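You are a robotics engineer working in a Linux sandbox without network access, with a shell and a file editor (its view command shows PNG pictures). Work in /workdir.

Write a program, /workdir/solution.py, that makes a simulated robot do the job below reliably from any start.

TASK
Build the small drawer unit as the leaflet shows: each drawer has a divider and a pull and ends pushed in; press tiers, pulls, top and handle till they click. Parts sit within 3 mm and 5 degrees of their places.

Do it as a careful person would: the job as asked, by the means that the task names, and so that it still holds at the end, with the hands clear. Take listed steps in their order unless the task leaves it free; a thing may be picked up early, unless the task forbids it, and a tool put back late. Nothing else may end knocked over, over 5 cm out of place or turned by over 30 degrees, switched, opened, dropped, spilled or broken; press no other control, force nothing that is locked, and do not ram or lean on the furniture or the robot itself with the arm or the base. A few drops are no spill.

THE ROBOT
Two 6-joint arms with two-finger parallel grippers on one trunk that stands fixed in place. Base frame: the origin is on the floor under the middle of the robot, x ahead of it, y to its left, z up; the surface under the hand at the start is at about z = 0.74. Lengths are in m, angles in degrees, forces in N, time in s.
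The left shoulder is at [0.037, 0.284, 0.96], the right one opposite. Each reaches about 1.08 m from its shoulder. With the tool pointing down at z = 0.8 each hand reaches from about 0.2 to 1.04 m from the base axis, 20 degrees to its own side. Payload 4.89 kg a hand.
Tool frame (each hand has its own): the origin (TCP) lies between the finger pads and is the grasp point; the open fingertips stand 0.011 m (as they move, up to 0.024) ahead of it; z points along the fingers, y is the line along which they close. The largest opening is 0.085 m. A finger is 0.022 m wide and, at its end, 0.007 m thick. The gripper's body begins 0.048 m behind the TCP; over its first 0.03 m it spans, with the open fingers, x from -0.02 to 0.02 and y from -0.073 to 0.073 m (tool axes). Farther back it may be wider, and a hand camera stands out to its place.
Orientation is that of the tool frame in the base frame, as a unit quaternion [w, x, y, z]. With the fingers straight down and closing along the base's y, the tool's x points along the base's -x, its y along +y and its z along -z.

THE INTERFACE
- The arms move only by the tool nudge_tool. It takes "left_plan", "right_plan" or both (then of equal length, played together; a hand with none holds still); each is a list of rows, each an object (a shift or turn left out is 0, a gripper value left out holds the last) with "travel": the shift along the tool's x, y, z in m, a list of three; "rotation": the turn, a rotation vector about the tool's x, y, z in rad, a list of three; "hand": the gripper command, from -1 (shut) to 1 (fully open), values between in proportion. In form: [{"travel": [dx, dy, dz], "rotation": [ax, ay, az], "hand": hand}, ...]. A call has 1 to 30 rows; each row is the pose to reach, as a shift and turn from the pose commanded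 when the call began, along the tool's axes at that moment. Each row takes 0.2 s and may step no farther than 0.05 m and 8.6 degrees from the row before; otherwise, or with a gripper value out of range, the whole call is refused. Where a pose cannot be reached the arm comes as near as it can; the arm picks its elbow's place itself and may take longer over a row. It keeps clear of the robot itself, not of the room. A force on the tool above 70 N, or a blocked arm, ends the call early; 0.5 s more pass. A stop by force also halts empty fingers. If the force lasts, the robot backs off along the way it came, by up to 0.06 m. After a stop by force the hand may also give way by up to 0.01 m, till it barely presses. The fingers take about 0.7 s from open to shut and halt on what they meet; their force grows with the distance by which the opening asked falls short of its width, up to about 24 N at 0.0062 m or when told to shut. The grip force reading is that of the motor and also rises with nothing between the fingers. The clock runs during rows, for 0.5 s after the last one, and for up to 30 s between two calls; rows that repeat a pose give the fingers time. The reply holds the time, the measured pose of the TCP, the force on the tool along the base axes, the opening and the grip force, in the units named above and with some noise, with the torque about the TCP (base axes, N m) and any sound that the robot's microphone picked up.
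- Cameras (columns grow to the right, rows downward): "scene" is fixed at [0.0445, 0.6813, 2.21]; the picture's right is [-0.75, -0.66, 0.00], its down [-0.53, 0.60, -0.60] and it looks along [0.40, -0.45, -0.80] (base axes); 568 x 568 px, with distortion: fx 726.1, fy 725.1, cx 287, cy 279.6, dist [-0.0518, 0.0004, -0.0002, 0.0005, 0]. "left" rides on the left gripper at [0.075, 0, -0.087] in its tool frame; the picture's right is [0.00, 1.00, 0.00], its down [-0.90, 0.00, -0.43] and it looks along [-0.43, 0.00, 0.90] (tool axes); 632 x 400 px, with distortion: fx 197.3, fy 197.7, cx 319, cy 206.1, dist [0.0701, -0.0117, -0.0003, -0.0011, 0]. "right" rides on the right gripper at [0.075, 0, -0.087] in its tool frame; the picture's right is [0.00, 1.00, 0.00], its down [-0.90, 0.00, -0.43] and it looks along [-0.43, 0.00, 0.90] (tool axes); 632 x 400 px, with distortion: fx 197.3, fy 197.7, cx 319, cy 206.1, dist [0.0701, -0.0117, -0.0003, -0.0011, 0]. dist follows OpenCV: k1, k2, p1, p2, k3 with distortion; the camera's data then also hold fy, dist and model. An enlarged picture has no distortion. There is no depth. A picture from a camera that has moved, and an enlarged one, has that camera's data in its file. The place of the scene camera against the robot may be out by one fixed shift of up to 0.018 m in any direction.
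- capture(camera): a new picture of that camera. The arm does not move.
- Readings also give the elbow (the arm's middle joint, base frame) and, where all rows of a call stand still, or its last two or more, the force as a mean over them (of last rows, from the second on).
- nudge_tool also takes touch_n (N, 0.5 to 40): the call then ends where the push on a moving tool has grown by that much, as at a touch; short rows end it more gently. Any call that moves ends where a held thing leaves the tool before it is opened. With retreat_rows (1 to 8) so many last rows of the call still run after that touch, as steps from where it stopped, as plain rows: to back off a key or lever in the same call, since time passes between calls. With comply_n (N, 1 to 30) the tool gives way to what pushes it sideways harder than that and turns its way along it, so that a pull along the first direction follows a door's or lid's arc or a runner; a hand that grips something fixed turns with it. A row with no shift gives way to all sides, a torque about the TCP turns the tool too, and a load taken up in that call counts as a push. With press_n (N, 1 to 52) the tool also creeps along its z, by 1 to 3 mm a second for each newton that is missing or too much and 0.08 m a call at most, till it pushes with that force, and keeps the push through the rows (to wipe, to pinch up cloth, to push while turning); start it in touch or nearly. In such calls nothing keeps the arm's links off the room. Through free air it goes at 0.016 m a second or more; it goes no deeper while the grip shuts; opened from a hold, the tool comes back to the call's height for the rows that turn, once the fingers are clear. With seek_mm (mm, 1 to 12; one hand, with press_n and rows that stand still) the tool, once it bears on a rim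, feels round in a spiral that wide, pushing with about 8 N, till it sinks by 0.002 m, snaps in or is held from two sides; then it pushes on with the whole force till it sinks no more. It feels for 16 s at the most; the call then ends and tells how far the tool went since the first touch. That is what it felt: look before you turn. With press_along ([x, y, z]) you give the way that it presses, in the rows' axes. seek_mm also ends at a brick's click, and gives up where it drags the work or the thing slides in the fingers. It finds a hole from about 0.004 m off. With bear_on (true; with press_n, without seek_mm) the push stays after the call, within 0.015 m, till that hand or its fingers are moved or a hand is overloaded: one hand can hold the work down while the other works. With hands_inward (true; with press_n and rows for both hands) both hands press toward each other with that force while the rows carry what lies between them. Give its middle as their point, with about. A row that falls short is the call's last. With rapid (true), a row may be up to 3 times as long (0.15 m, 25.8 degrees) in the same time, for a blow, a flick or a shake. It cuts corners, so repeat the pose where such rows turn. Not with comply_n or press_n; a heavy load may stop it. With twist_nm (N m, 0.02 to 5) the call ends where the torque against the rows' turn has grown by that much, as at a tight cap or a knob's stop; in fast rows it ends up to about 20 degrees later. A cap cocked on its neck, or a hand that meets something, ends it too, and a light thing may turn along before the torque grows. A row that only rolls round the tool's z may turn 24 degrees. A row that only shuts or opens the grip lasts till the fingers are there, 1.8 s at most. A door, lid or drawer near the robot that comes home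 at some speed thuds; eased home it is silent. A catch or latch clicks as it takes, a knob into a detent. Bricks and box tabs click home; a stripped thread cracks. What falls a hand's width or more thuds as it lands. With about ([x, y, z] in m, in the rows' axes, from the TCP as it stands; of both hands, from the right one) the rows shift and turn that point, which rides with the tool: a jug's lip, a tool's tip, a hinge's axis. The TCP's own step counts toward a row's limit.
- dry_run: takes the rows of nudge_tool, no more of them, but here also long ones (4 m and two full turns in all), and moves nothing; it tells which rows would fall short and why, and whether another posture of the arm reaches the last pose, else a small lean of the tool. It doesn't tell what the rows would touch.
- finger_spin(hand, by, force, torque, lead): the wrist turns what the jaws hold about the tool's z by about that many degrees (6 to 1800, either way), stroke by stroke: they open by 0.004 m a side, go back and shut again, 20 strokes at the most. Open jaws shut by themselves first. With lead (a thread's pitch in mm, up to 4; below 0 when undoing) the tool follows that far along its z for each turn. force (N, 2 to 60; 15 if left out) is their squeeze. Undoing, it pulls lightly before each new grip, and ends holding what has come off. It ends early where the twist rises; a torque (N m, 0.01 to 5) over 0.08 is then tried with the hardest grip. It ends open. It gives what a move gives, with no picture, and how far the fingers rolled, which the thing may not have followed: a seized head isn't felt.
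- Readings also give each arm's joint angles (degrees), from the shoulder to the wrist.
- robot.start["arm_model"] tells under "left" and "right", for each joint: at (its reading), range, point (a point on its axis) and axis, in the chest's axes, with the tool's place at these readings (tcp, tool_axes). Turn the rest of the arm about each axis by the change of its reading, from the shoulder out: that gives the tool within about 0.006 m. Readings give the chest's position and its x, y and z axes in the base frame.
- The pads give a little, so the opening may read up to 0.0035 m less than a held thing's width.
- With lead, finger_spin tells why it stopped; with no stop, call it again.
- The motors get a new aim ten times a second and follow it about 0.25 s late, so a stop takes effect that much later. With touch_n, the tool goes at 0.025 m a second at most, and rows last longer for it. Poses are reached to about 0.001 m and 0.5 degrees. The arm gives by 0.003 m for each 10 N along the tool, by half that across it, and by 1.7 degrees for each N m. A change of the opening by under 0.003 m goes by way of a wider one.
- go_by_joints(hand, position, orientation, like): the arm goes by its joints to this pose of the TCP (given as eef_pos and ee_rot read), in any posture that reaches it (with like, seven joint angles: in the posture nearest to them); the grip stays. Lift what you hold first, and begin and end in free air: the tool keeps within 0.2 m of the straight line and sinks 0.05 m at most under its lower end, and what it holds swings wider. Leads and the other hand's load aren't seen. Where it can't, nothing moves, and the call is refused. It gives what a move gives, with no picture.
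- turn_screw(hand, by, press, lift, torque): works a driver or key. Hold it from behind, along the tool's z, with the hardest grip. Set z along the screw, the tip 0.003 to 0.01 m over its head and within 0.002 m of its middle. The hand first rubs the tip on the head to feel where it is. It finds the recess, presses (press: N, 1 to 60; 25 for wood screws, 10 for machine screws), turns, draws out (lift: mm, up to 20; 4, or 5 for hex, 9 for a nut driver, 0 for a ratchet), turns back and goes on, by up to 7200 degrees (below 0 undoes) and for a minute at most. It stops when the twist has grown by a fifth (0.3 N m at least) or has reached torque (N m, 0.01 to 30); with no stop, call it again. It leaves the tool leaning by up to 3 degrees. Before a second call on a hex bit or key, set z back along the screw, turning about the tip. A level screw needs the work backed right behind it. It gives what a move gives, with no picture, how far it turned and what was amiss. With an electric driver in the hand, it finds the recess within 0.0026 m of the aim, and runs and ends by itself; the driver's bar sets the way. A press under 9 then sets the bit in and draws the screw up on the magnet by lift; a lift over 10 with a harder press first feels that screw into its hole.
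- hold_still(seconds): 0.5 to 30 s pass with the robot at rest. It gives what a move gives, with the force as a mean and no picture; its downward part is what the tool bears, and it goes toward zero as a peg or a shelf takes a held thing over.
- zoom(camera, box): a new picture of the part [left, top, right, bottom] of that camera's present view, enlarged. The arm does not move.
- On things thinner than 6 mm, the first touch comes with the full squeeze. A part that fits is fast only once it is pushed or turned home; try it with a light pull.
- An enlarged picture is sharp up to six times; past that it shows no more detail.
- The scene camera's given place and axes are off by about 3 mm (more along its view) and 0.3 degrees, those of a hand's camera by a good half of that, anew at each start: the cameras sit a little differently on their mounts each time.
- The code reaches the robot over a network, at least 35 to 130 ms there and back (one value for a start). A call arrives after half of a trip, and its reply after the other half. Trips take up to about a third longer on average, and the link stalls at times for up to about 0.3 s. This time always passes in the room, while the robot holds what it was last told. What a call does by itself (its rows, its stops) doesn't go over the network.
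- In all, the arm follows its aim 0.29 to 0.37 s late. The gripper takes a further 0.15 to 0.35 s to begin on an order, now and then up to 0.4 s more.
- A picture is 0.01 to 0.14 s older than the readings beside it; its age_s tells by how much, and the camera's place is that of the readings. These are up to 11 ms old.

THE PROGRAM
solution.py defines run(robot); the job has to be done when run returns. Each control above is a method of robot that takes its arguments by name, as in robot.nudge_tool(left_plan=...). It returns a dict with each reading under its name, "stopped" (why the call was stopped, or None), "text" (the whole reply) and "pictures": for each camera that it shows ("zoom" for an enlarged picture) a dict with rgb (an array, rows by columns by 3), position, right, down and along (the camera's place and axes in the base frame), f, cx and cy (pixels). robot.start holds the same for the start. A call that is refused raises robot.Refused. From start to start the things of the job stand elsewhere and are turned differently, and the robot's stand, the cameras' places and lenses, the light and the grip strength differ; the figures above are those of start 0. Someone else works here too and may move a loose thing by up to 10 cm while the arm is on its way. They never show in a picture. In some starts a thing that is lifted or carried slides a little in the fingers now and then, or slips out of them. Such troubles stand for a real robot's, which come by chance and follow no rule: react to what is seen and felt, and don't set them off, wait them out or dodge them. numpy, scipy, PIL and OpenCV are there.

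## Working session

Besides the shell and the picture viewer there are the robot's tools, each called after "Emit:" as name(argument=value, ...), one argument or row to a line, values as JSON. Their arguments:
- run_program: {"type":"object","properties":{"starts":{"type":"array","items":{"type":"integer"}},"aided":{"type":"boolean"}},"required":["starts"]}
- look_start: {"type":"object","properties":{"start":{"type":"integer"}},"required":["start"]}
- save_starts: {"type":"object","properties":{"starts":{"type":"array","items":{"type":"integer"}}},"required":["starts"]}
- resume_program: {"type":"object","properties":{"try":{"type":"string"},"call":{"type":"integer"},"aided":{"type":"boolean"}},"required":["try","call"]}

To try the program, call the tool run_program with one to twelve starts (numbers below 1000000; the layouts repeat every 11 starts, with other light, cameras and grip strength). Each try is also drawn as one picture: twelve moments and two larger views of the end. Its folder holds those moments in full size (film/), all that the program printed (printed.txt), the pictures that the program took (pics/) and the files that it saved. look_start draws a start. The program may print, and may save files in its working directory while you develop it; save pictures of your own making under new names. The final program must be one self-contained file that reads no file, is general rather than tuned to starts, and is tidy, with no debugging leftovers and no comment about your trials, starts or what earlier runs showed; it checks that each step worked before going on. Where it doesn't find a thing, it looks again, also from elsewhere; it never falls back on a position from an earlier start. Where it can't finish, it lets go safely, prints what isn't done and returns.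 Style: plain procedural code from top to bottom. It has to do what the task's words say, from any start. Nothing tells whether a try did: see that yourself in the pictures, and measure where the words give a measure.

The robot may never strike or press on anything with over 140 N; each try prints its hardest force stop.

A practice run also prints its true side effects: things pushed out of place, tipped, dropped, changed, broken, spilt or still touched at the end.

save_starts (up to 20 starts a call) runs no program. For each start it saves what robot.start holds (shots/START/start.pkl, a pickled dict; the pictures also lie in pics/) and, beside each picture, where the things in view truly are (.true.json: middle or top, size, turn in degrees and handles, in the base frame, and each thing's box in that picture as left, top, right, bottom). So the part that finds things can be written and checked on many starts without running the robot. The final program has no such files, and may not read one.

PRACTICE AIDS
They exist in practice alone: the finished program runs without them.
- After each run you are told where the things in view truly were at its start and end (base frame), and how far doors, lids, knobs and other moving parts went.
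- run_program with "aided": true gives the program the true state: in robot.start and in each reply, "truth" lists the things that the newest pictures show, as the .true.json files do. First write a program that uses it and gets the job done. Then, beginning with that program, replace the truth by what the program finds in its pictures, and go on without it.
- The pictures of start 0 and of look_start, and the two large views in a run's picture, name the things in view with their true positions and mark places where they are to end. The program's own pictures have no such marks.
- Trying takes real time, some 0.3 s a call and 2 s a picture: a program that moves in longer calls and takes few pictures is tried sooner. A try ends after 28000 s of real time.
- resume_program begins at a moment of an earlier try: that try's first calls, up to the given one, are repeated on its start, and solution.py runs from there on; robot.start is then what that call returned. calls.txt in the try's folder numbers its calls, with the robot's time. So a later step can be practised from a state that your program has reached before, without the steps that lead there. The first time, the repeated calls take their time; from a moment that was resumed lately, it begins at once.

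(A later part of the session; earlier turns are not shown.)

```bash
cd /workdir && wc -l dev/*.py && cat dev/build.py && cat dev/slip.py && cat dev/dbg.py
```

```text
    42 dev/base0.py
    11 dev/build.py
   123 dev/cad.py
   105 dev/dbg.py
    58 dev/e1.py
    17 dev/e2.py
    40 dev/e3.py
    21 dev/e4.py
    60 dev/e5.py
    58 dev/e6.py
    32 dev/e7.py
    11 dev/fit1.py
    13 dev/fit2.py
     8 dev/full.py
    61 dev/off.py
    17 dev/ortho.py
   445 dev/p1_base.py
   401 dev/p2_see.py
   350 dev/p3_move.py
   264 dev/p4_find.py
   222 dev/p5_job.py
   376 dev/p6_build.py
    39 dev/slip.py
     4 dev/sub.py
  2778 total
import sys,base64,glob
# usage: build.py tail [try call]
parts=['p1_base','p2_see','p3_move','p4_find','p5_job','p6_build']
import os
s='\n\n'.join(open(f'/workdir/dev/{p}.py').read() for p in parts if os.path.exists(f'/workdir/dev/{p}.py'))
if sys.argv[1]!='final':
    st='None'; call=0
    if len(sys.argv)>2:
        call=int(sys.argv[3]); st=repr(base64.b64encode(open(glob.glob(f'/workdir/runs/{sys.argv[2]}*/state_{call:03d}.pkl')[0],'rb').read()).decode())
    s+=f'\n\nRESUME_CALL={call}\nRESUME_STATE={st}\n'+open('/workdir/dev/dbg.py').read()+open(f'/workdir/dev/{sys.argv[1]}.py').read()
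open('/workdir/solution.py','w').write(s); compile(s,'s','exec')
CHANCE=dict(tier=.15,drawer=.2,pull=.8,divider=1,tray=1,handle=1)
_seen=set(); _r=[None]
class Slippy(Spy):
    def nudge_tool(s,**k):
        f=Spy.__getattr__(s,'nudge_tool'); keys=list(k)
        if len(keys)==1 and len(k[keys[0]])>=6 and _travel[0]:
            h=keys[0][:-5]; p=world['held'][h]
            if p is not None and p['name'] not in _seen:
                _seen.add(p['name'])
                if _r[0].random()<CHANCE[p['kind']]:
                    rows=[dict(r) for r in k[keys[0]]]; n=int(_r[0].integers(0,len(rows)-2)); rows=rows[:n+5]
                    rows[n]['hand']=min(1,2*(opening_of(h)+.007)/FULL_OPENING-1); log('PRINT DROP',p['name'],n)
                    f(**{keys[0]:rows}); f(**{keys[0]:[{'hand':min(1,2*(p['grasp']['width']+.012)/FULL_OPENING-1)}]})
                    return dict(f(**{keys[0]:[{'hand':-1}]}),stopped='the held thing left the tool')
        return f(**k)
_travel=[0]; _tr=travel
def travel(*a,**k):
    _travel[0]=1
    try: return _tr(*a,**k)
    finally: _travel[0]=0
_skip=[]; _std=still_to_do
def still_to_do(): return [s for s in _std() if (s[0],s[1] and s[1]['name']) not in _skip]
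_adv1=advance; _cnt=collections.Counter()
class Skip(Exception): pass
def advance(w,b):
    key=(w,b and b['name']); _cnt[key]+=1
    if w in('pull','divider') and (_cnt[key]>8 or world['setbacks']>3) and not any(world['held'].values()):
        bad=[p for p in world['parts'] if p['kind']==w and not p['placed'] and (p['astray'] or p['pose'] is None)]
        log('PRINT SKIP',key,[p['name'] for p in bad]); _skip.append(key); world['parts'][:]=[p for p in world['parts'] if not any(p is q for q in bad[:1])]; return
    return _adv1(w,b)
_run=run
def run(robot):
    _r[0]=np.random.default_rng(int(robot.start['pictures']['left']['rgb'].sum())+1)
    robot=Slippy(robot)
    try:
        if RESUME_STATE: load_state(robot); work(robot,False)
        else: _run(robot)
    except Exception: log(traceback.format_exc()); _print('CRASH')
    log('== end real %.0f'%(time.time()-_t0))
# ---- development harness
import pickle,time,traceback,re,base64,zlib
_log=open('log.txt','w'); _n=[RESUME_CALL]; _t0=time.time()
def log(*a):
    _log.write(' '.join(str(x) for x in a)+'\n'); _log.flush()
def r1(v,k=1,n=1): return np.round(np.asarray(v,float)*k,n).tolist()
def show(T): return r1(T[:3,3],1000)+r1(np.degrees(unscrew(T)[3:]),1,2)
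class Spy:
    def __init__(s,robot): s.r=robot; s.start=robot.start; s.Refused=robot.Refused
    def __getattr__(s,name):
        f=getattr(s.r,name)
        def call(**k):
            if time.time()-_t0>CAP[0]: raise TimeoutError('cap')
            rep=f(**k); _n[0]+=1
            if 'truth' in rep: _truth[:]=[rep['truth']]
            if name!='zoom':
                hands=[h for h in HANDS if h+'_plan' in k]; t=rep['text']
                snd=' '.join(l for l in t.split('\n') if 'sound' in l.lower() or 'heard' in l.lower())
                log('#%d t%.1f'%(_n[0],rep['clock']),*['%s[%d] %s F%s o%.1f'%(h[0],len(k[h+'_plan']),r1(rep[h+'_eef_pos'],1000),r1(rep.get(h+'_mean force',rep[h+'_force'])),1000*rep[h+'_opening']) for h in hands],
                    {a:b for a,b in k.items() if 'plan' not in a and a!='press_along'} or '',('STOP:'+rep['stopped'][:110]) if rep['stopped'] else '',snd)
            return rep
        return call
_truth=[]; CAP=[3300]
def save_state(tag):
    w={k:v for k,v in world.items() if k not in('robot','reply')}
    w['last_reply']={k:v for k,v in world['reply'].items() if k not in('pictures','truth')}
    w['lens']={h:dict(v,rgb=np.zeros(v['rgb'].shape,np.uint8)) for h,v in w['lens'].items()}
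    open('state_%03d.pkl'%_n[0],'wb').write(zlib.compress(pickle.dumps(w))); log('== state',_n[0],tag,'real %.0f'%(time.time()-_t0))
def load_state(robot):
    world.update(pickle.loads(zlib.decompress(base64.b64decode(RESUME_STATE)))); world.update(robot=robot,reply=robot.start)
    for p in world['parts']: p['shape']=SHAPES[p['kind']]
_fit=fit; _quiet=[0]; _k=[0]
def fit(parts,pictures,frame,spread,rough=False):
    r=_fit(parts,pictures,frame,spread,rough)
    if not _quiet[0]:
        _k[0]+=1; d=inverse(frame)@r['move']@frame
        log('  fit%d'%_k[0],'+'.join(p['name'] for p in parts),[p['hand'][0] for p in pictures],'e%.2f c%.2f'%(r['edges'],r['colour']),[len(p[1]) for p in r['pairs']],show(d))
        ims=[]
        for pic in pictures[:3]:
            im=(255*(pic['rgb']/255.)**.7).astype(np.uint8)[...,::-1].copy()
            P,uv,n=edge_samples(parts,r['move'],pic,2)
            if len(P)>1:
                st,pl=edge_peaks(pic,uv,n,3)
                for p,o in zip(uv,(st*np.exp(-.5*(pl/.8)**2)).max(1)): cv2.circle(im,tuple(np.round(p*4).astype(int)),2,(0,255,0) if o>.35 else (0,0,255),-1,cv2.LINE_AA,2)
            ims.append(cv2.resize(im,(632,400)))
        cv2.imwrite('fit%03d.jpg'%_k[0],np.hstack(ims),[1,85])
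    return r
def _hush(f):
    def g(*a,**k):
        _quiet[0]+=1
        try: return f(*a,**k)
        finally: _quiet[0]-=1
    return g
best_pose=_hush(best_pose); calibrate=_hush(calibrate)

_snap=snap; _meta=[]
def snap(hand,box):
    p=_snap(hand,box); _meta.append(dict({k:v for k,v in p.items() if k!='rgb'},call=_n[0],truth=_truth[0] if _truth else None,parts=[(q['name'],q['pose']) for q in world['parts']])); pickle.dump(_meta,open('meta.pkl','wb')); return p
_print=print
def print(*a):
    log('PRINT',*a)
    if a and a[0]=='Trouble:': log(''.join(traceback.format_exc().splitlines(True)[-9:-1:2]))
    _print(*[str(x)[:90] for x in a])
def _wrap(name,pre,post=None):
    f=globals()[name]
    def g(*a,**k):
        if pre: log('>>',name,pre(*a,**k))
        r=f(*a,**k)
        if post: log('<<',name,post(r,*a,**k))
        return r
    globals()[name]=g
def _adv(w,b):
    save_state(w); return w
_wrap('advance',_adv)
_wrap('pick_up',lambda p,pl:(p['name'],pl['hand'],'tilt',round(float(lean_of(p['pose']@pl['grasp']['tool']))),'w',round(pl['grasp']['width']*1000,1),r1(pl['grasp']['tool'][:3,3],1000,0),round(float(pl.get('cost',0)),1)))
_wrap('set_down',lambda p,pl:(p['name'],show(pl['place'])))
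_wrap('hand_over',lambda p,pl:(p['name'],pl['hand'],show(pl['place']),show(pl['grasp']['tool']),show(pl['second']['tool'])))
_wrap('lay_down',lambda h:h)
def _hunt0(p,pics):
    save_state('hunt '+p['name']); return p['name']
_wrap('hunt',_hunt0,lambda r,p,pics:None if p['pose'] is None else (r1(centre_of(p),1000),'up',r1(p['pose'][2,:3],1,2),'yaw',round(yaw_of(p['pose'])),'TRUE',true_near(p,centre_of(p),.08)))
def true_near(p,c,r):
    return [(r1(t['centre'],1000,0),t.get('yaw'),t.get('tilt')) for t in (_truth[0] if _truth else []) if 'centre' in t and p['kind'] in t['name'].split()[-1] and np.linalg.norm(np.array(t['centre'])-c)<r]
_wrap('recognise',lambda p,s,pics,f:(save_state('recognise '+p['name']),r1(s,1000,0),true_near(p,s,.1))[1:],lambda r,p,s,pics,f:None if p['pose'] is None else (r1(centre_of(p),1000),'up',r1(p['pose'][2,:3],1,2),p['base'] and p['base']['name']))
_wrap('drag',lambda p,s:(p['name'],r1(s,1000)))
_wrap('tug',lambda p,s,h,gr:(p['name'],r1(s,1000),h,round(gr['width']*1000)))
_lk=likeness
def likeness(p,v,a,m):
    r=_lk(p,v,a,m)
    if len(a)==1: log('<< fit_freely  likeness %.2f'%r[0])
    return r
_wrap('likely_spots',None,lambda r,p,v:r1(r,1000,0))
fit_freely=_hush(fit_freely)
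_wrap('fit_freely',None,lambda r,p,pics,poses:([round(r[1][k],2) for k in('edges','colour','gain')],r1(carry(r[0],p['shape']['middle']),1000),r1(r[0][2,:3],1,2),'gap',r1(gap_to_all(carry(r[0],p['shape']['skin']),p).min(),1000),fit([dict(p,pose=r[0])],pics,r[0],[.1]*6)['edges']>0))
_wrap('press',lambda p:p['name'])
_wrap('push_in',lambda p:(p['name'],show(p['seat'])))
_wrap('inspect',None,lambda r,p,b,s,h:(p['name'],show(inverse(s)@p['seat'])))
_wrap('refit_in_hand',None,lambda r,h,pics:show(world['held'][h]['grip']@world['held'][h]['grasp']['tool']))
_wrap('drawers_out',None,lambda r:[show(p['seat']) for p in world['parts'] if p['kind']=='drawer'])
_wrap('survey',lambda:'',lambda r:[(p['name'],None if p['pose'] is None else r1(p['pose'][:3,3],1000,0)+[round(yaw_of(p['pose']))]) for p in mounted_on(None)])
_wrap('take_stock',lambda:save_state('recover'))
_wrap('guide',None,lambda r,h,places,*a,**k:show(inverse(places[-1])@world['held'][h]['pose']) if world['held'][h] else '')
_best=best_pose
def best_pose(part,pictures,poses):
    r=_best(part,pictures,poses); log('  best',part['name'],len(poses),'q%.2f'%r[1]); return r
```

```bash
cd /workdir && cat dev/p1_base.py
```

```text
"""Builds the small drawer unit of the leaflet.

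The parts are found by matching their edges in the hand cameras' pictures. The
grey tier is set where both arms reach it, and the other parts follow in the
leaflet's order. Poses are 4 x 4 matrices in the base frame; a part's own frame
lies at the middle of its underside, with its front toward -y.
"""
import collections
import functools
import itertools

import cv2
import numpy as np
from scipy import ndimage
from scipy.optimize import least_squares
from scipy.spatial.transform import Rotation

MM = 0.001
HANDS = ("left", "right")
SIDE = {"left": 1.0, "right": -1.0}
OTHER = {"left": "right", "right": "left"}
UP = np.array([0.0, 0.0, 1.0])
DOWN = np.diag([-1.0, 1.0, -1.0])
FULL_OPENING = 0.085
AREA = (0.54, 1.24, -0.66, 0.54)
LEAST_SPARE = 0.004
MAP_STEP = 0.005
MAP_HEIGHT = 0.27
SYMMETRIC = ("divider", "tray", "handle")
TWO_FACED = ("tier", "drawer", "rack")
STEADY = ("tier", "drawer", "tray", "pull")
CAMERA_AT = np.array([0.075, 0.0, -0.087])
CAMERA_AXES = np.array([[0, 1, 0], [-0.9026, 0, -0.4305], [-0.4305, 0, 0.9026]]).T

world = {}


# ---------------------------------------------------------------- geometry

def turn(axis, degrees):
    return Rotation.from_rotvec(np.radians(degrees) * np.asarray(axis, float)).as_matrix()


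def pose(position=(0, 0, 0), axes=np.eye(3)):
    result = np.eye(4)
    result[:3, :3] = axes
    result[:3, 3] = position
    return result


def upright(x, y, z, yaw):
    return pose((x, y, z), turn(UP, yaw))


def shifted(frame, shift):
    return pose(shift) @ frame


def inverse(frame):
    return pose(-frame[:3, :3].T @ frame[:3, 3], frame[:3, :3].T)


def carry(frame, points):
    return np.asarray(points) @ frame[:3, :3].T + frame[:3, 3]


def screw(step):
    """The pose that a shift and a rotation vector, six numbers in all, lead to."""
    return pose(step[:3], Rotation.from_rotvec(step[3:]).as_matrix())


def unscrew(frame):
    return np.r_[frame[:3, 3], Rotation.from_matrix(frame[:3, :3]).as_rotvec()]


def yaw_of(frame):
    return np.degrees(np.arctan2(frame[1, 0] - frame[0, 1], frame[0, 0] + frame[1, 1]))


def lean_of(tools):
    """How far one or many tools point away from straight down, in degrees."""
    return np.degrees(np.arccos(np.clip(-tools[..., 2, 2], -1, 1)))


def spun(frame, centre, axis, degrees):
    return pose(centre, turn(axis, degrees)) @ pose(-np.asarray(centre)) @ frame


def wrapped(degrees):
    return (degrees + 180) % 360 - 180


def apart(first, second):
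    """The distance and the angle in degrees between two poses."""
    step = unscrew(inverse(first) @ second)
    return np.linalg.norm(step[:3]), np.degrees(np.linalg.norm(step[3:]))


def between(first, second, share):
    return first @ screw(share * unscrew(inverse(first) @ second))


def box_distance(points, boxes):
    """The distance of each point from the nearest box, below zero inside one."""
    out = np.maximum(boxes[None, :, 0::2] - points[:, None], points[:, None] - boxes[None, :, 1::2])
    return (np.linalg.norm(np.maximum(out, 0), axis=2) + np.minimum(out.max(2), 0)).min(1)


def box_edges(box):
    edges = []
    for axis in range(3):
        for a in (0, 1):
            for b in (0, 1):
                end = np.zeros((2, 3))
                end[:, axis] = box[2 * axis:2 * axis + 2]
                end[:, (axis + 1) % 3] = box[2 * ((axis + 1) % 3) + a]
                end[:, (axis + 2) % 3] = box[2 * ((axis + 2) % 3) + b]
                edges.append(end)
    return edges


def box_skin(boxes, step):
    """Points all over the faces of the boxes."""
    points = []
    for box in boxes:
        ticks = [np.linspace(low, high, int((high - low) / step) + 2) for low, high in box.reshape(3, 2)]
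        grid = np.stack(np.meshgrid(*ticks, indexing="ij"), -1).reshape(-1, 3)
        points.append(grid[((grid == box[0::2]) | (grid == box[1::2])).any(1)])
    return np.vstack(points)


# ------------------------------------------------------ shapes of the parts

def mirrored(boxes, axis):
    twins = np.array(boxes, float)
    twins[:, [2 * axis, 2 * axis + 1]] = -twins[:, [2 * axis + 1, 2 * axis]]
    return [tuple(box) for box in boxes] + [tuple(box) for box in twins]


def arc(x, y, z, radius, start=0, end=360):
    angles = np.radians(np.arange(start, end + 1, 22.5))
    points = np.c_[x + radius * np.cos(angles), y + radius * np.sin(angles), z + 0 * angles]
    return list(zip(points[:-1], points[1:]))


def make_shape(boxes, cores=(), lines=(), rods=(), step=2.0, keep=None):
    """Edge samples of a part, from measures in mm.

    boxes show their creases, cores only hide things, lines are further edges,
    and rods (start, end, radius) are cylinders with an outline.
    """
    solid = np.array(list(boxes) + list(cores), float)
    edges = [(edge, 0, True) for box in boxes for edge in box_edges(box)]
    edges += [(np.array(line, float), 0, False) for line in lines]
    edges += [(np.array([start, end], float), side * radius, False) for start, end, radius in rods for side in (-1, 1)]
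    samples = []
    for (start, end), radius, crease in edges:
        length = np.linalg.norm(end - start)
        count = max(1, round(length / step))
        points = start + (end - start) * ((np.arange(count) + 0.5) / count)[:, None]
        along = (end - start) / length
        if crease:
            u, v = np.roll(along, 1), np.roll(along, 2)
            filled = sum(box_distance(points + 0.02 * (a * u + b * v), solid) < 0 for a in (-1, 1) for b in (-1, 1))
            points = points[filled % 2 == 1]
        samples += [np.r_[point, along, radius] for point in points if keep is None or keep(point)]
    samples = np.random.default_rng(0).permutation(np.unique(np.round(samples, 4), axis=0))
    low, high = solid[:, 0::2].min(0) * MM, solid[:, 1::2].max(0) * MM
    return {"points": samples[:, :3] * MM, "along": samples[:, 3:6], "radius": samples[:, 6] * MM,
            "boxes": solid * MM, "skin": box_skin(solid * MM, 0.011), "low": low, "high": high,
            "middle": (low + high) / 2, "corners": box_skin(np.c_[low, high].reshape(1, 6), 1.0)}


def make_shapes():
    pegs = [(x, y) for x in (-52, 52) for y in (-59, 59)]
    tier = make_shape(
        [(-46, 46, -65, 62, 0, 3), (-46, 46, 62, 65, 0, 44)]
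        + mirrored([(46, 49, -53, 53, 0, 44)] + mirrored([(46, 58, 53, 65, 0, 44)], 1), 0),
        cores=[(x - 2, x + 2, y - 2, y + 2, 44, 50) for x, y in pegs],
        rods=[((x, y, 44), (x, y, 48), 2.9) for x, y in pegs])
    drawer = make_shape(
        [(-45, 45, -63, 63, 0, 2.4), (-42.6, 42.6, 60.6, 63, 2.4, 36), (-42.6, 42.6, -63, -60.6, 2.4, 26)]
        + mirrored([(42.6, 45, -63, 63, 2.4, 36), (12.3, 42.6, -63, -60.6, 26, 36),
                    (38.6, 42.6, 7.9, 10.3, 2.4, 35), (38.6, 42.6, 13.9, 16.3, 2.4, 35)], 0),
        keep=lambda point: abs(point[2] - 2.4) > 0.1)
    flanges = [(-15.9, 15.9, *span) for span in ((3.6, 4.8, 0, 18), (4.8, 6.1, 3, 18), (9.5, 10.8, 3, 18), (10.8, 12, 0, 18))]
    pull = make_shape(
        flanges + [(-11.9, 11.9, 6.1, 9.5, 8, 18)],
        cores=[(-6.3, 6.3, -7, 3.6, 0, 17.4), (-4.4, 4.4, -10.6, -7, 0, 17.4)],
        lines=[line for z in (0, 17.5) for line in
               [((-6.9, 3.6, z), (-6.5, -6.5, z)), ((6.9, 3.6, z), (6.5, -6.5, z)), ((-1, -12, z), (1, -12, z))]
               + arc(-1, -6.5, z, 5.5, 180, 270) + arc(1, -6.5, z, 5.5, 270, 360)]
        + [((-11.9, y, 18), (11.9, y, 18)) for y in (6.1, 9.5)],
        rods=[((x, -6.5, 0.5), (x, -6.5, 17), 5.5) for x in (-1, 1)], step=0.8,
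        keep=lambda point: not (4 < point[1] < 11 and 0.1 < point[2] < 3.1))
    divider = make_shape([(-41.8, 41.8, -1.45, 1.45, 0, 30)], step=1.2)
    tray = make_shape(
        [(-46, 46, -62, 62, 0, 3)] + mirrored([(-46, 46, 62, 65, 0, 16)], 1)
        + mirrored([(46, 49, -53, 53, 0, 16)] + mirrored([(46, 58, 53, 65, 0, 16)], 1), 0),
        cores=mirrored([(24, 36, -2.4, 2.4, 3, 13), (27.6, 32.4, -6, 6, 3, 13), (25.5, 34.5, -4.5, 4.5, 3, 13)], 0),
        lines=[line for x in (-30, 30) for radius in (6.55, 2.85) for line in arc(x, 0, 13.2, radius)],
        rods=[((x, 0, 4), (x, 0, 13), 6.5) for x in (-30, 30)])
    posts = [(x, low, high, radius) for x in (-30, 30) for low, high, radius in ((9, 31.4, 5.5), (0, 9, 2.5))]
    bar = [np.array(corner) for corner in itertools.product((-34, 34), (-3.3, 3.3), (33.4, 38.7))]
    handle = make_shape(
        [], cores=[(-36, 36, -3.3, 3.3, 33.4, 38.7), (-34, 34, -5.3, 5.3, 33.4, 38.7), (-34, 34, -3.3, 3.3, 31.4, 40.7)]
        + [(x - a * radius, x + a * radius, -b * radius, b * radius, low, high + 2)
           for x, low, high, radius in posts for a, b in ((0.88, 0.42), (0.42, 0.88))],
        lines=[line for x, low, _, radius in posts for line in arc(x, 0, low, radius)],
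        rods=[((x, 0, low), (x, 0, high), radius) for x, low, high, radius in posts]
        + [(a, b, 2) for a, b in itertools.combinations(bar, 2) if (a != b).sum() == 1], step=1.2)
    rack = make_shape([(-40, 40, -20, 130, 0, 16)])
    return {"tier": tier, "drawer": drawer, "pull": pull, "divider": divider, "tray": tray, "handle": handle, "rack": rack}


SHAPES = make_shapes()


def widened(shape, border):
    return shape["corners"] + border * np.sign(shape["corners"] - shape["middle"])


def tip_ahead(opening):
    """How far the fingertips stand ahead of the TCP."""
    return 0.0243 + 0.057 * (np.cos(np.arcsin(opening / 0.114 - 0.096)) - 1)


def gripper_boxes(opening):
    half, tip = opening / 2 / MM, tip_ahead(opening) / MM
    fingers = [(-8, 8, half, half + 7, tip - 5, tip), (-11, 11, half, half + 7, tip - 38, tip - 5),
               (-8, 8, half + 7, half + 14, tip - 40, tip - 7), (-16, 16, half, half + 15, tip - 56, tip - 39),
               (-14, 14, half + 15, half + 32, tip - 56, tip - 45),
               (-20, 20, half / 2, 48 + half * 0.6, -66, tip - 56)]
    body = [(-20, 20, -64 - half / 4, 64 + half / 4, -100, -66), (-22, 22, -32, 32, -66, -48), (-40, 40, -42, 42, -150, -70),
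            (-66, -40, -22, 22, -135, -85), (60, 104, -22, 22, -128, -84)]
    return np.array(mirrored(fingers, 1) + body, float) * MM


# ------------------------------------------------------ what rests on what

def new_part(name, kind, colour):
    """A part of the job.

    It is placed once it belongs to the unit, fast once it has clicked onto its
    base, and astray from when it has fallen till it is picked up again.
    """
    part = {"name": name, "kind": kind, "colour": colour, "shape": SHAPES[kind],
            "pose": None, "last": None, "base": None, "placed": False, "fast": False, "astray": False}
    world["parts"].append(part)
    return part


def named(name):
    return next(part for part in world["parts"] if part["name"] == name)


def mounted_on(base):
    return [part for part in world["parts"] if part["base"] is base]


def holder_of(part):
    return next((hand for hand in HANDS if world["held"][hand] is part), None)


def centre_of(part):
    return carry(part["pose"], part["shape"]["middle"])


def put(part, place):
    """Notes where a part is, or None if that isn't known; what rests on it goes along."""
    part["pose"] = place
    for rider in mounted_on(part):
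        put(rider, None if place is None else place @ rider["seat"])


def lose(part):
    part.update(last=part["pose"], base=None, taken_at=part["taken_at"] if holder_of(part) else centre_of(part))
    put(part, None)


def mount(part, base, seat):
    part.update(base=base, seat=seat)
    put(part, None if base["pose"] is None else base["pose"] @ seat)


def with_riders(part, place, only_fast=False):
    """Copies of a part and of what rests on it, as they would stand with the part at that place."""
    return [dict(part, pose=place)] + [copy for rider in mounted_on(part) if rider["fast"] or not only_fast
                                       for copy in with_riders(rider, place @ rider["seat"], only_fast)]


def others_than(*parts):
    return [other for other in world["parts"] if other["pose"] is not None
            and all(other["name"] != part["name"] for part in parts if part is not None)]


# ---------------------------------------------------------------- the arms

def measure_arm(model, chest):
    """Link lengths of an arm, from the robot's own description."""
    point, axis = np.array(model["point"]), np.array(model["axis"])
    normal = axis[1]
    wrist = point[5] + axis[5] * ((point[6] - point[5]) @ axis[5])

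    def length(vector):
        return np.linalg.norm(vector - normal * (vector @ normal))

    return {"base": np.r_[point[0, :2], point[1, 2]] + chest, "aside": (wrist - point[0]) @ normal,
            "upper": length(point[3] - point[1]), "fore": length(point[4] - point[3]),
            "link": length(wrist - point[4]), "hand": np.linalg.norm(wrist - model["tcp"])}


def posture(hand, tool):
    """The reach left over at one or many tool poses, the wrist's roll in degrees, and the arm's joints."""
    arm = world["arms"][hand]
    wrist = tool[..., :3, 3] - arm["hand"] * tool[..., :3, 2]
    x, y = wrist[..., 0] - arm["base"][0], wrist[..., 1] - arm["base"][1]
    azimuth = np.arctan2(y, x) - np.arcsin(arm["aside"] / np.maximum(np.hypot(x, y), 0.2))
    normal = np.stack([-np.sin(azimuth), np.cos(azimuth), 0 * azimuth], -1)
    link = np.cross(tool[..., :3, 2], normal)
    link /= np.linalg.norm(link, axis=-1, keepdims=True)
    knuckle = wrist - arm["link"] * link
    span = knuckle - arm["aside"] * normal - arm["base"]
    stretch = np.linalg.norm(span, axis=-1, keepdims=True)
    roll = np.degrees(np.arctan2((link * tool[..., :3, 1]).sum(-1), -(link * tool[..., :3, 0]).sum(-1)))
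    forward = np.minimum(arm["upper"], (stretch ** 2 + arm["upper"] ** 2 - arm["fore"] ** 2) / (2 * stretch))
    elbow = arm["base"] + (span * forward + np.cross(span, normal) * np.sqrt(arm["upper"] ** 2 - forward ** 2)) / stretch
    joints = [elbow, arm["base"] + span, knuckle, wrist, wrist + 0.1 * tool[..., :3, 2]]
    return arm["upper"] + arm["fore"] - stretch[..., 0], roll, joints


def tool_at(hand):
    w, x, y, z = world["reply"][hand + "_ee_rot"]
    return pose(world["reply"][hand + "_eef_pos"], Rotation.from_quat([x, y, z, w]).as_matrix())


def opening_of(hand):
    return float(np.clip(world["reply"][hand + "_opening"], 0, FULL_OPENING))


def force_on(hand):
    reply = world["reply"]
    return np.array(reply.get(hand + "_mean force", reply[hand + "_force"]))


def listen(reply):
    sounds = reply["text"].partition("heard:")[2].partition("\n")[0]
    world["clicks"] += ("snap" in sounds or "click" in sounds) - ("pop" in sounds)


def note(reply):
    world["reply"] = reply
    for hand, part in world["held"].items():
        if part is not None:
            part["pose"] = tool_at(hand) @ part["grip"]
    listen(reply)


def play(paths, opening=None, **options):
    """Takes each hand through its list of poses, one a row. Returns why it stopped early, or None.

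    Rows count from the commanded pose, which is not reported: it is kept as the
    hand's aim and drawn toward the readings by as much as it is in doubt.
    """
    count = max(len(path) for path in paths.values())
    count += count > 1 and not options
    paths = {hand: list(path) + [path[-1]] * (count - len(path)) for hand, path in paths.items()}
    done = 0
    while done < count:
        size = 1
        while size < min(30, count - done) and all(
                apart(world["aim"][hand], path[done + size])[1] < 170 for hand, path in paths.items()):
            size += 1
        plans = {}
        for hand, path in paths.items():
            steps = [unscrew(inverse(world["aim"][hand]) @ tool) for tool in path[done:done + size]]
            plans[hand + "_plan"] = [{"travel": step[:3].tolist(), "rotation": step[3:].tolist()} for step in steps]
            if opening is not None:
                plans[hand + "_plan"][0]["hand"] = float(2 * opening / FULL_OPENING - 1)
        note(world["robot"].nudge_tool(**plans, **options))
        stopped = world["reply"]["stopped"]
        astray = [hand for hand, path in paths.items()
                  if not follow_aim(hand, [world["aim"][hand]] + path[done:done + size], stopped, options)]
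        if stopped or astray:
            return stopped or "the arm fell short"
        done += size
    return None


def follow_aim(hand, path, stopped, options):
    """Updates a hand's aim after a call. Returns whether the aim is still known."""
    tool = tool_at(hand)
    aim = path[-1]
    if stopped and "lies on the row's line" in stopped:
        dense = [between(a, b, share) for a, b in zip(path, path[1:]) for share in np.linspace(0, 1, 9)]
        aim = min(dense, key=lambda point: np.linalg.norm(point[:3, 3] - tool[:3, 3]))
        stopped = None
    distance, angle = apart(aim, tool)
    loaded = np.linalg.norm(force_on(hand)) > 2.5
    if stopped or distance > (0.03 if loaded else 0.007) or angle > 3:
        world["aim"][hand], world["doubt"][hand] = tool, (2 * MM) ** 2
        return False
    if apart(path[0], aim)[0] > MM and not loaded and not (options and world["reply"]["stopped"]):
        last_step = max(apart(a, b)[0] for a, b in zip(path[-3:], path[-3:][1:]))
        doubt = world["doubt"][hand] + (0.15 * MM + 0.002 * apart(path[0], aim)[0]) ** 2
        trust = doubt / (doubt + (0.55 * MM + 0.05 * last_step) ** 2)
        aim, world["doubt"][hand] = between(aim, tool, trust), (1 - trust) * doubt
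    world["aim"][hand] = aim
    return True


def straight(start, goal, step=0.04, degrees=7.5):
    distance, angle = apart(start, goal)
    count = int(max(np.ceil(distance / step), np.ceil(angle / degrees), 1))
    return [between(start, goal, (k + 1) / count) for k in range(count)]


def go(hand, goal, step=0.04, **options):
    return play({hand: straight(world["aim"][hand], goal, step)}, **options)


def set_fingers(hand, opening):
    return play({hand: [world["aim"][hand]]}, opening=opening)


def tool_axes(yaw, tilt=0.0):
    """Fingers down, turned by yaw and then tipped away from the camera's side by tilt."""
    return turn(UP, yaw) @ turn((0, -1, 0), tilt) @ DOWN


def viewing_pose(point, yaw, tilt, distance):
    axes = tool_axes(yaw, tilt)
    return pose(point - axes @ (CAMERA_AT + distance * CAMERA_AXES[:, 2]), axes)


def begin(robot):
    world.clear()
    start = robot.start
    world.update(robot=robot, reply=start, clicks=0, table=0.74, parts=[], held=dict.fromkeys(HANDS),
                 tint={}, room=np.ones((1, 1, 1)), calibrated=False, setbacks=0, rng=np.random.default_rng(0))
    world["arms"] = {hand: measure_arm(start["arm_model"][hand], np.array(start["chest position"])) for hand in HANDS}
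    world["aim"] = {hand: tool_at(hand) for hand in HANDS}
    world["doubt"] = dict.fromkeys(HANDS, (0.4 * MM) ** 2)
    world["mount"] = {hand: np.zeros(6) for hand in HANDS}
    world["lens"] = {hand: start["pictures"][hand] for hand in HANDS}
```

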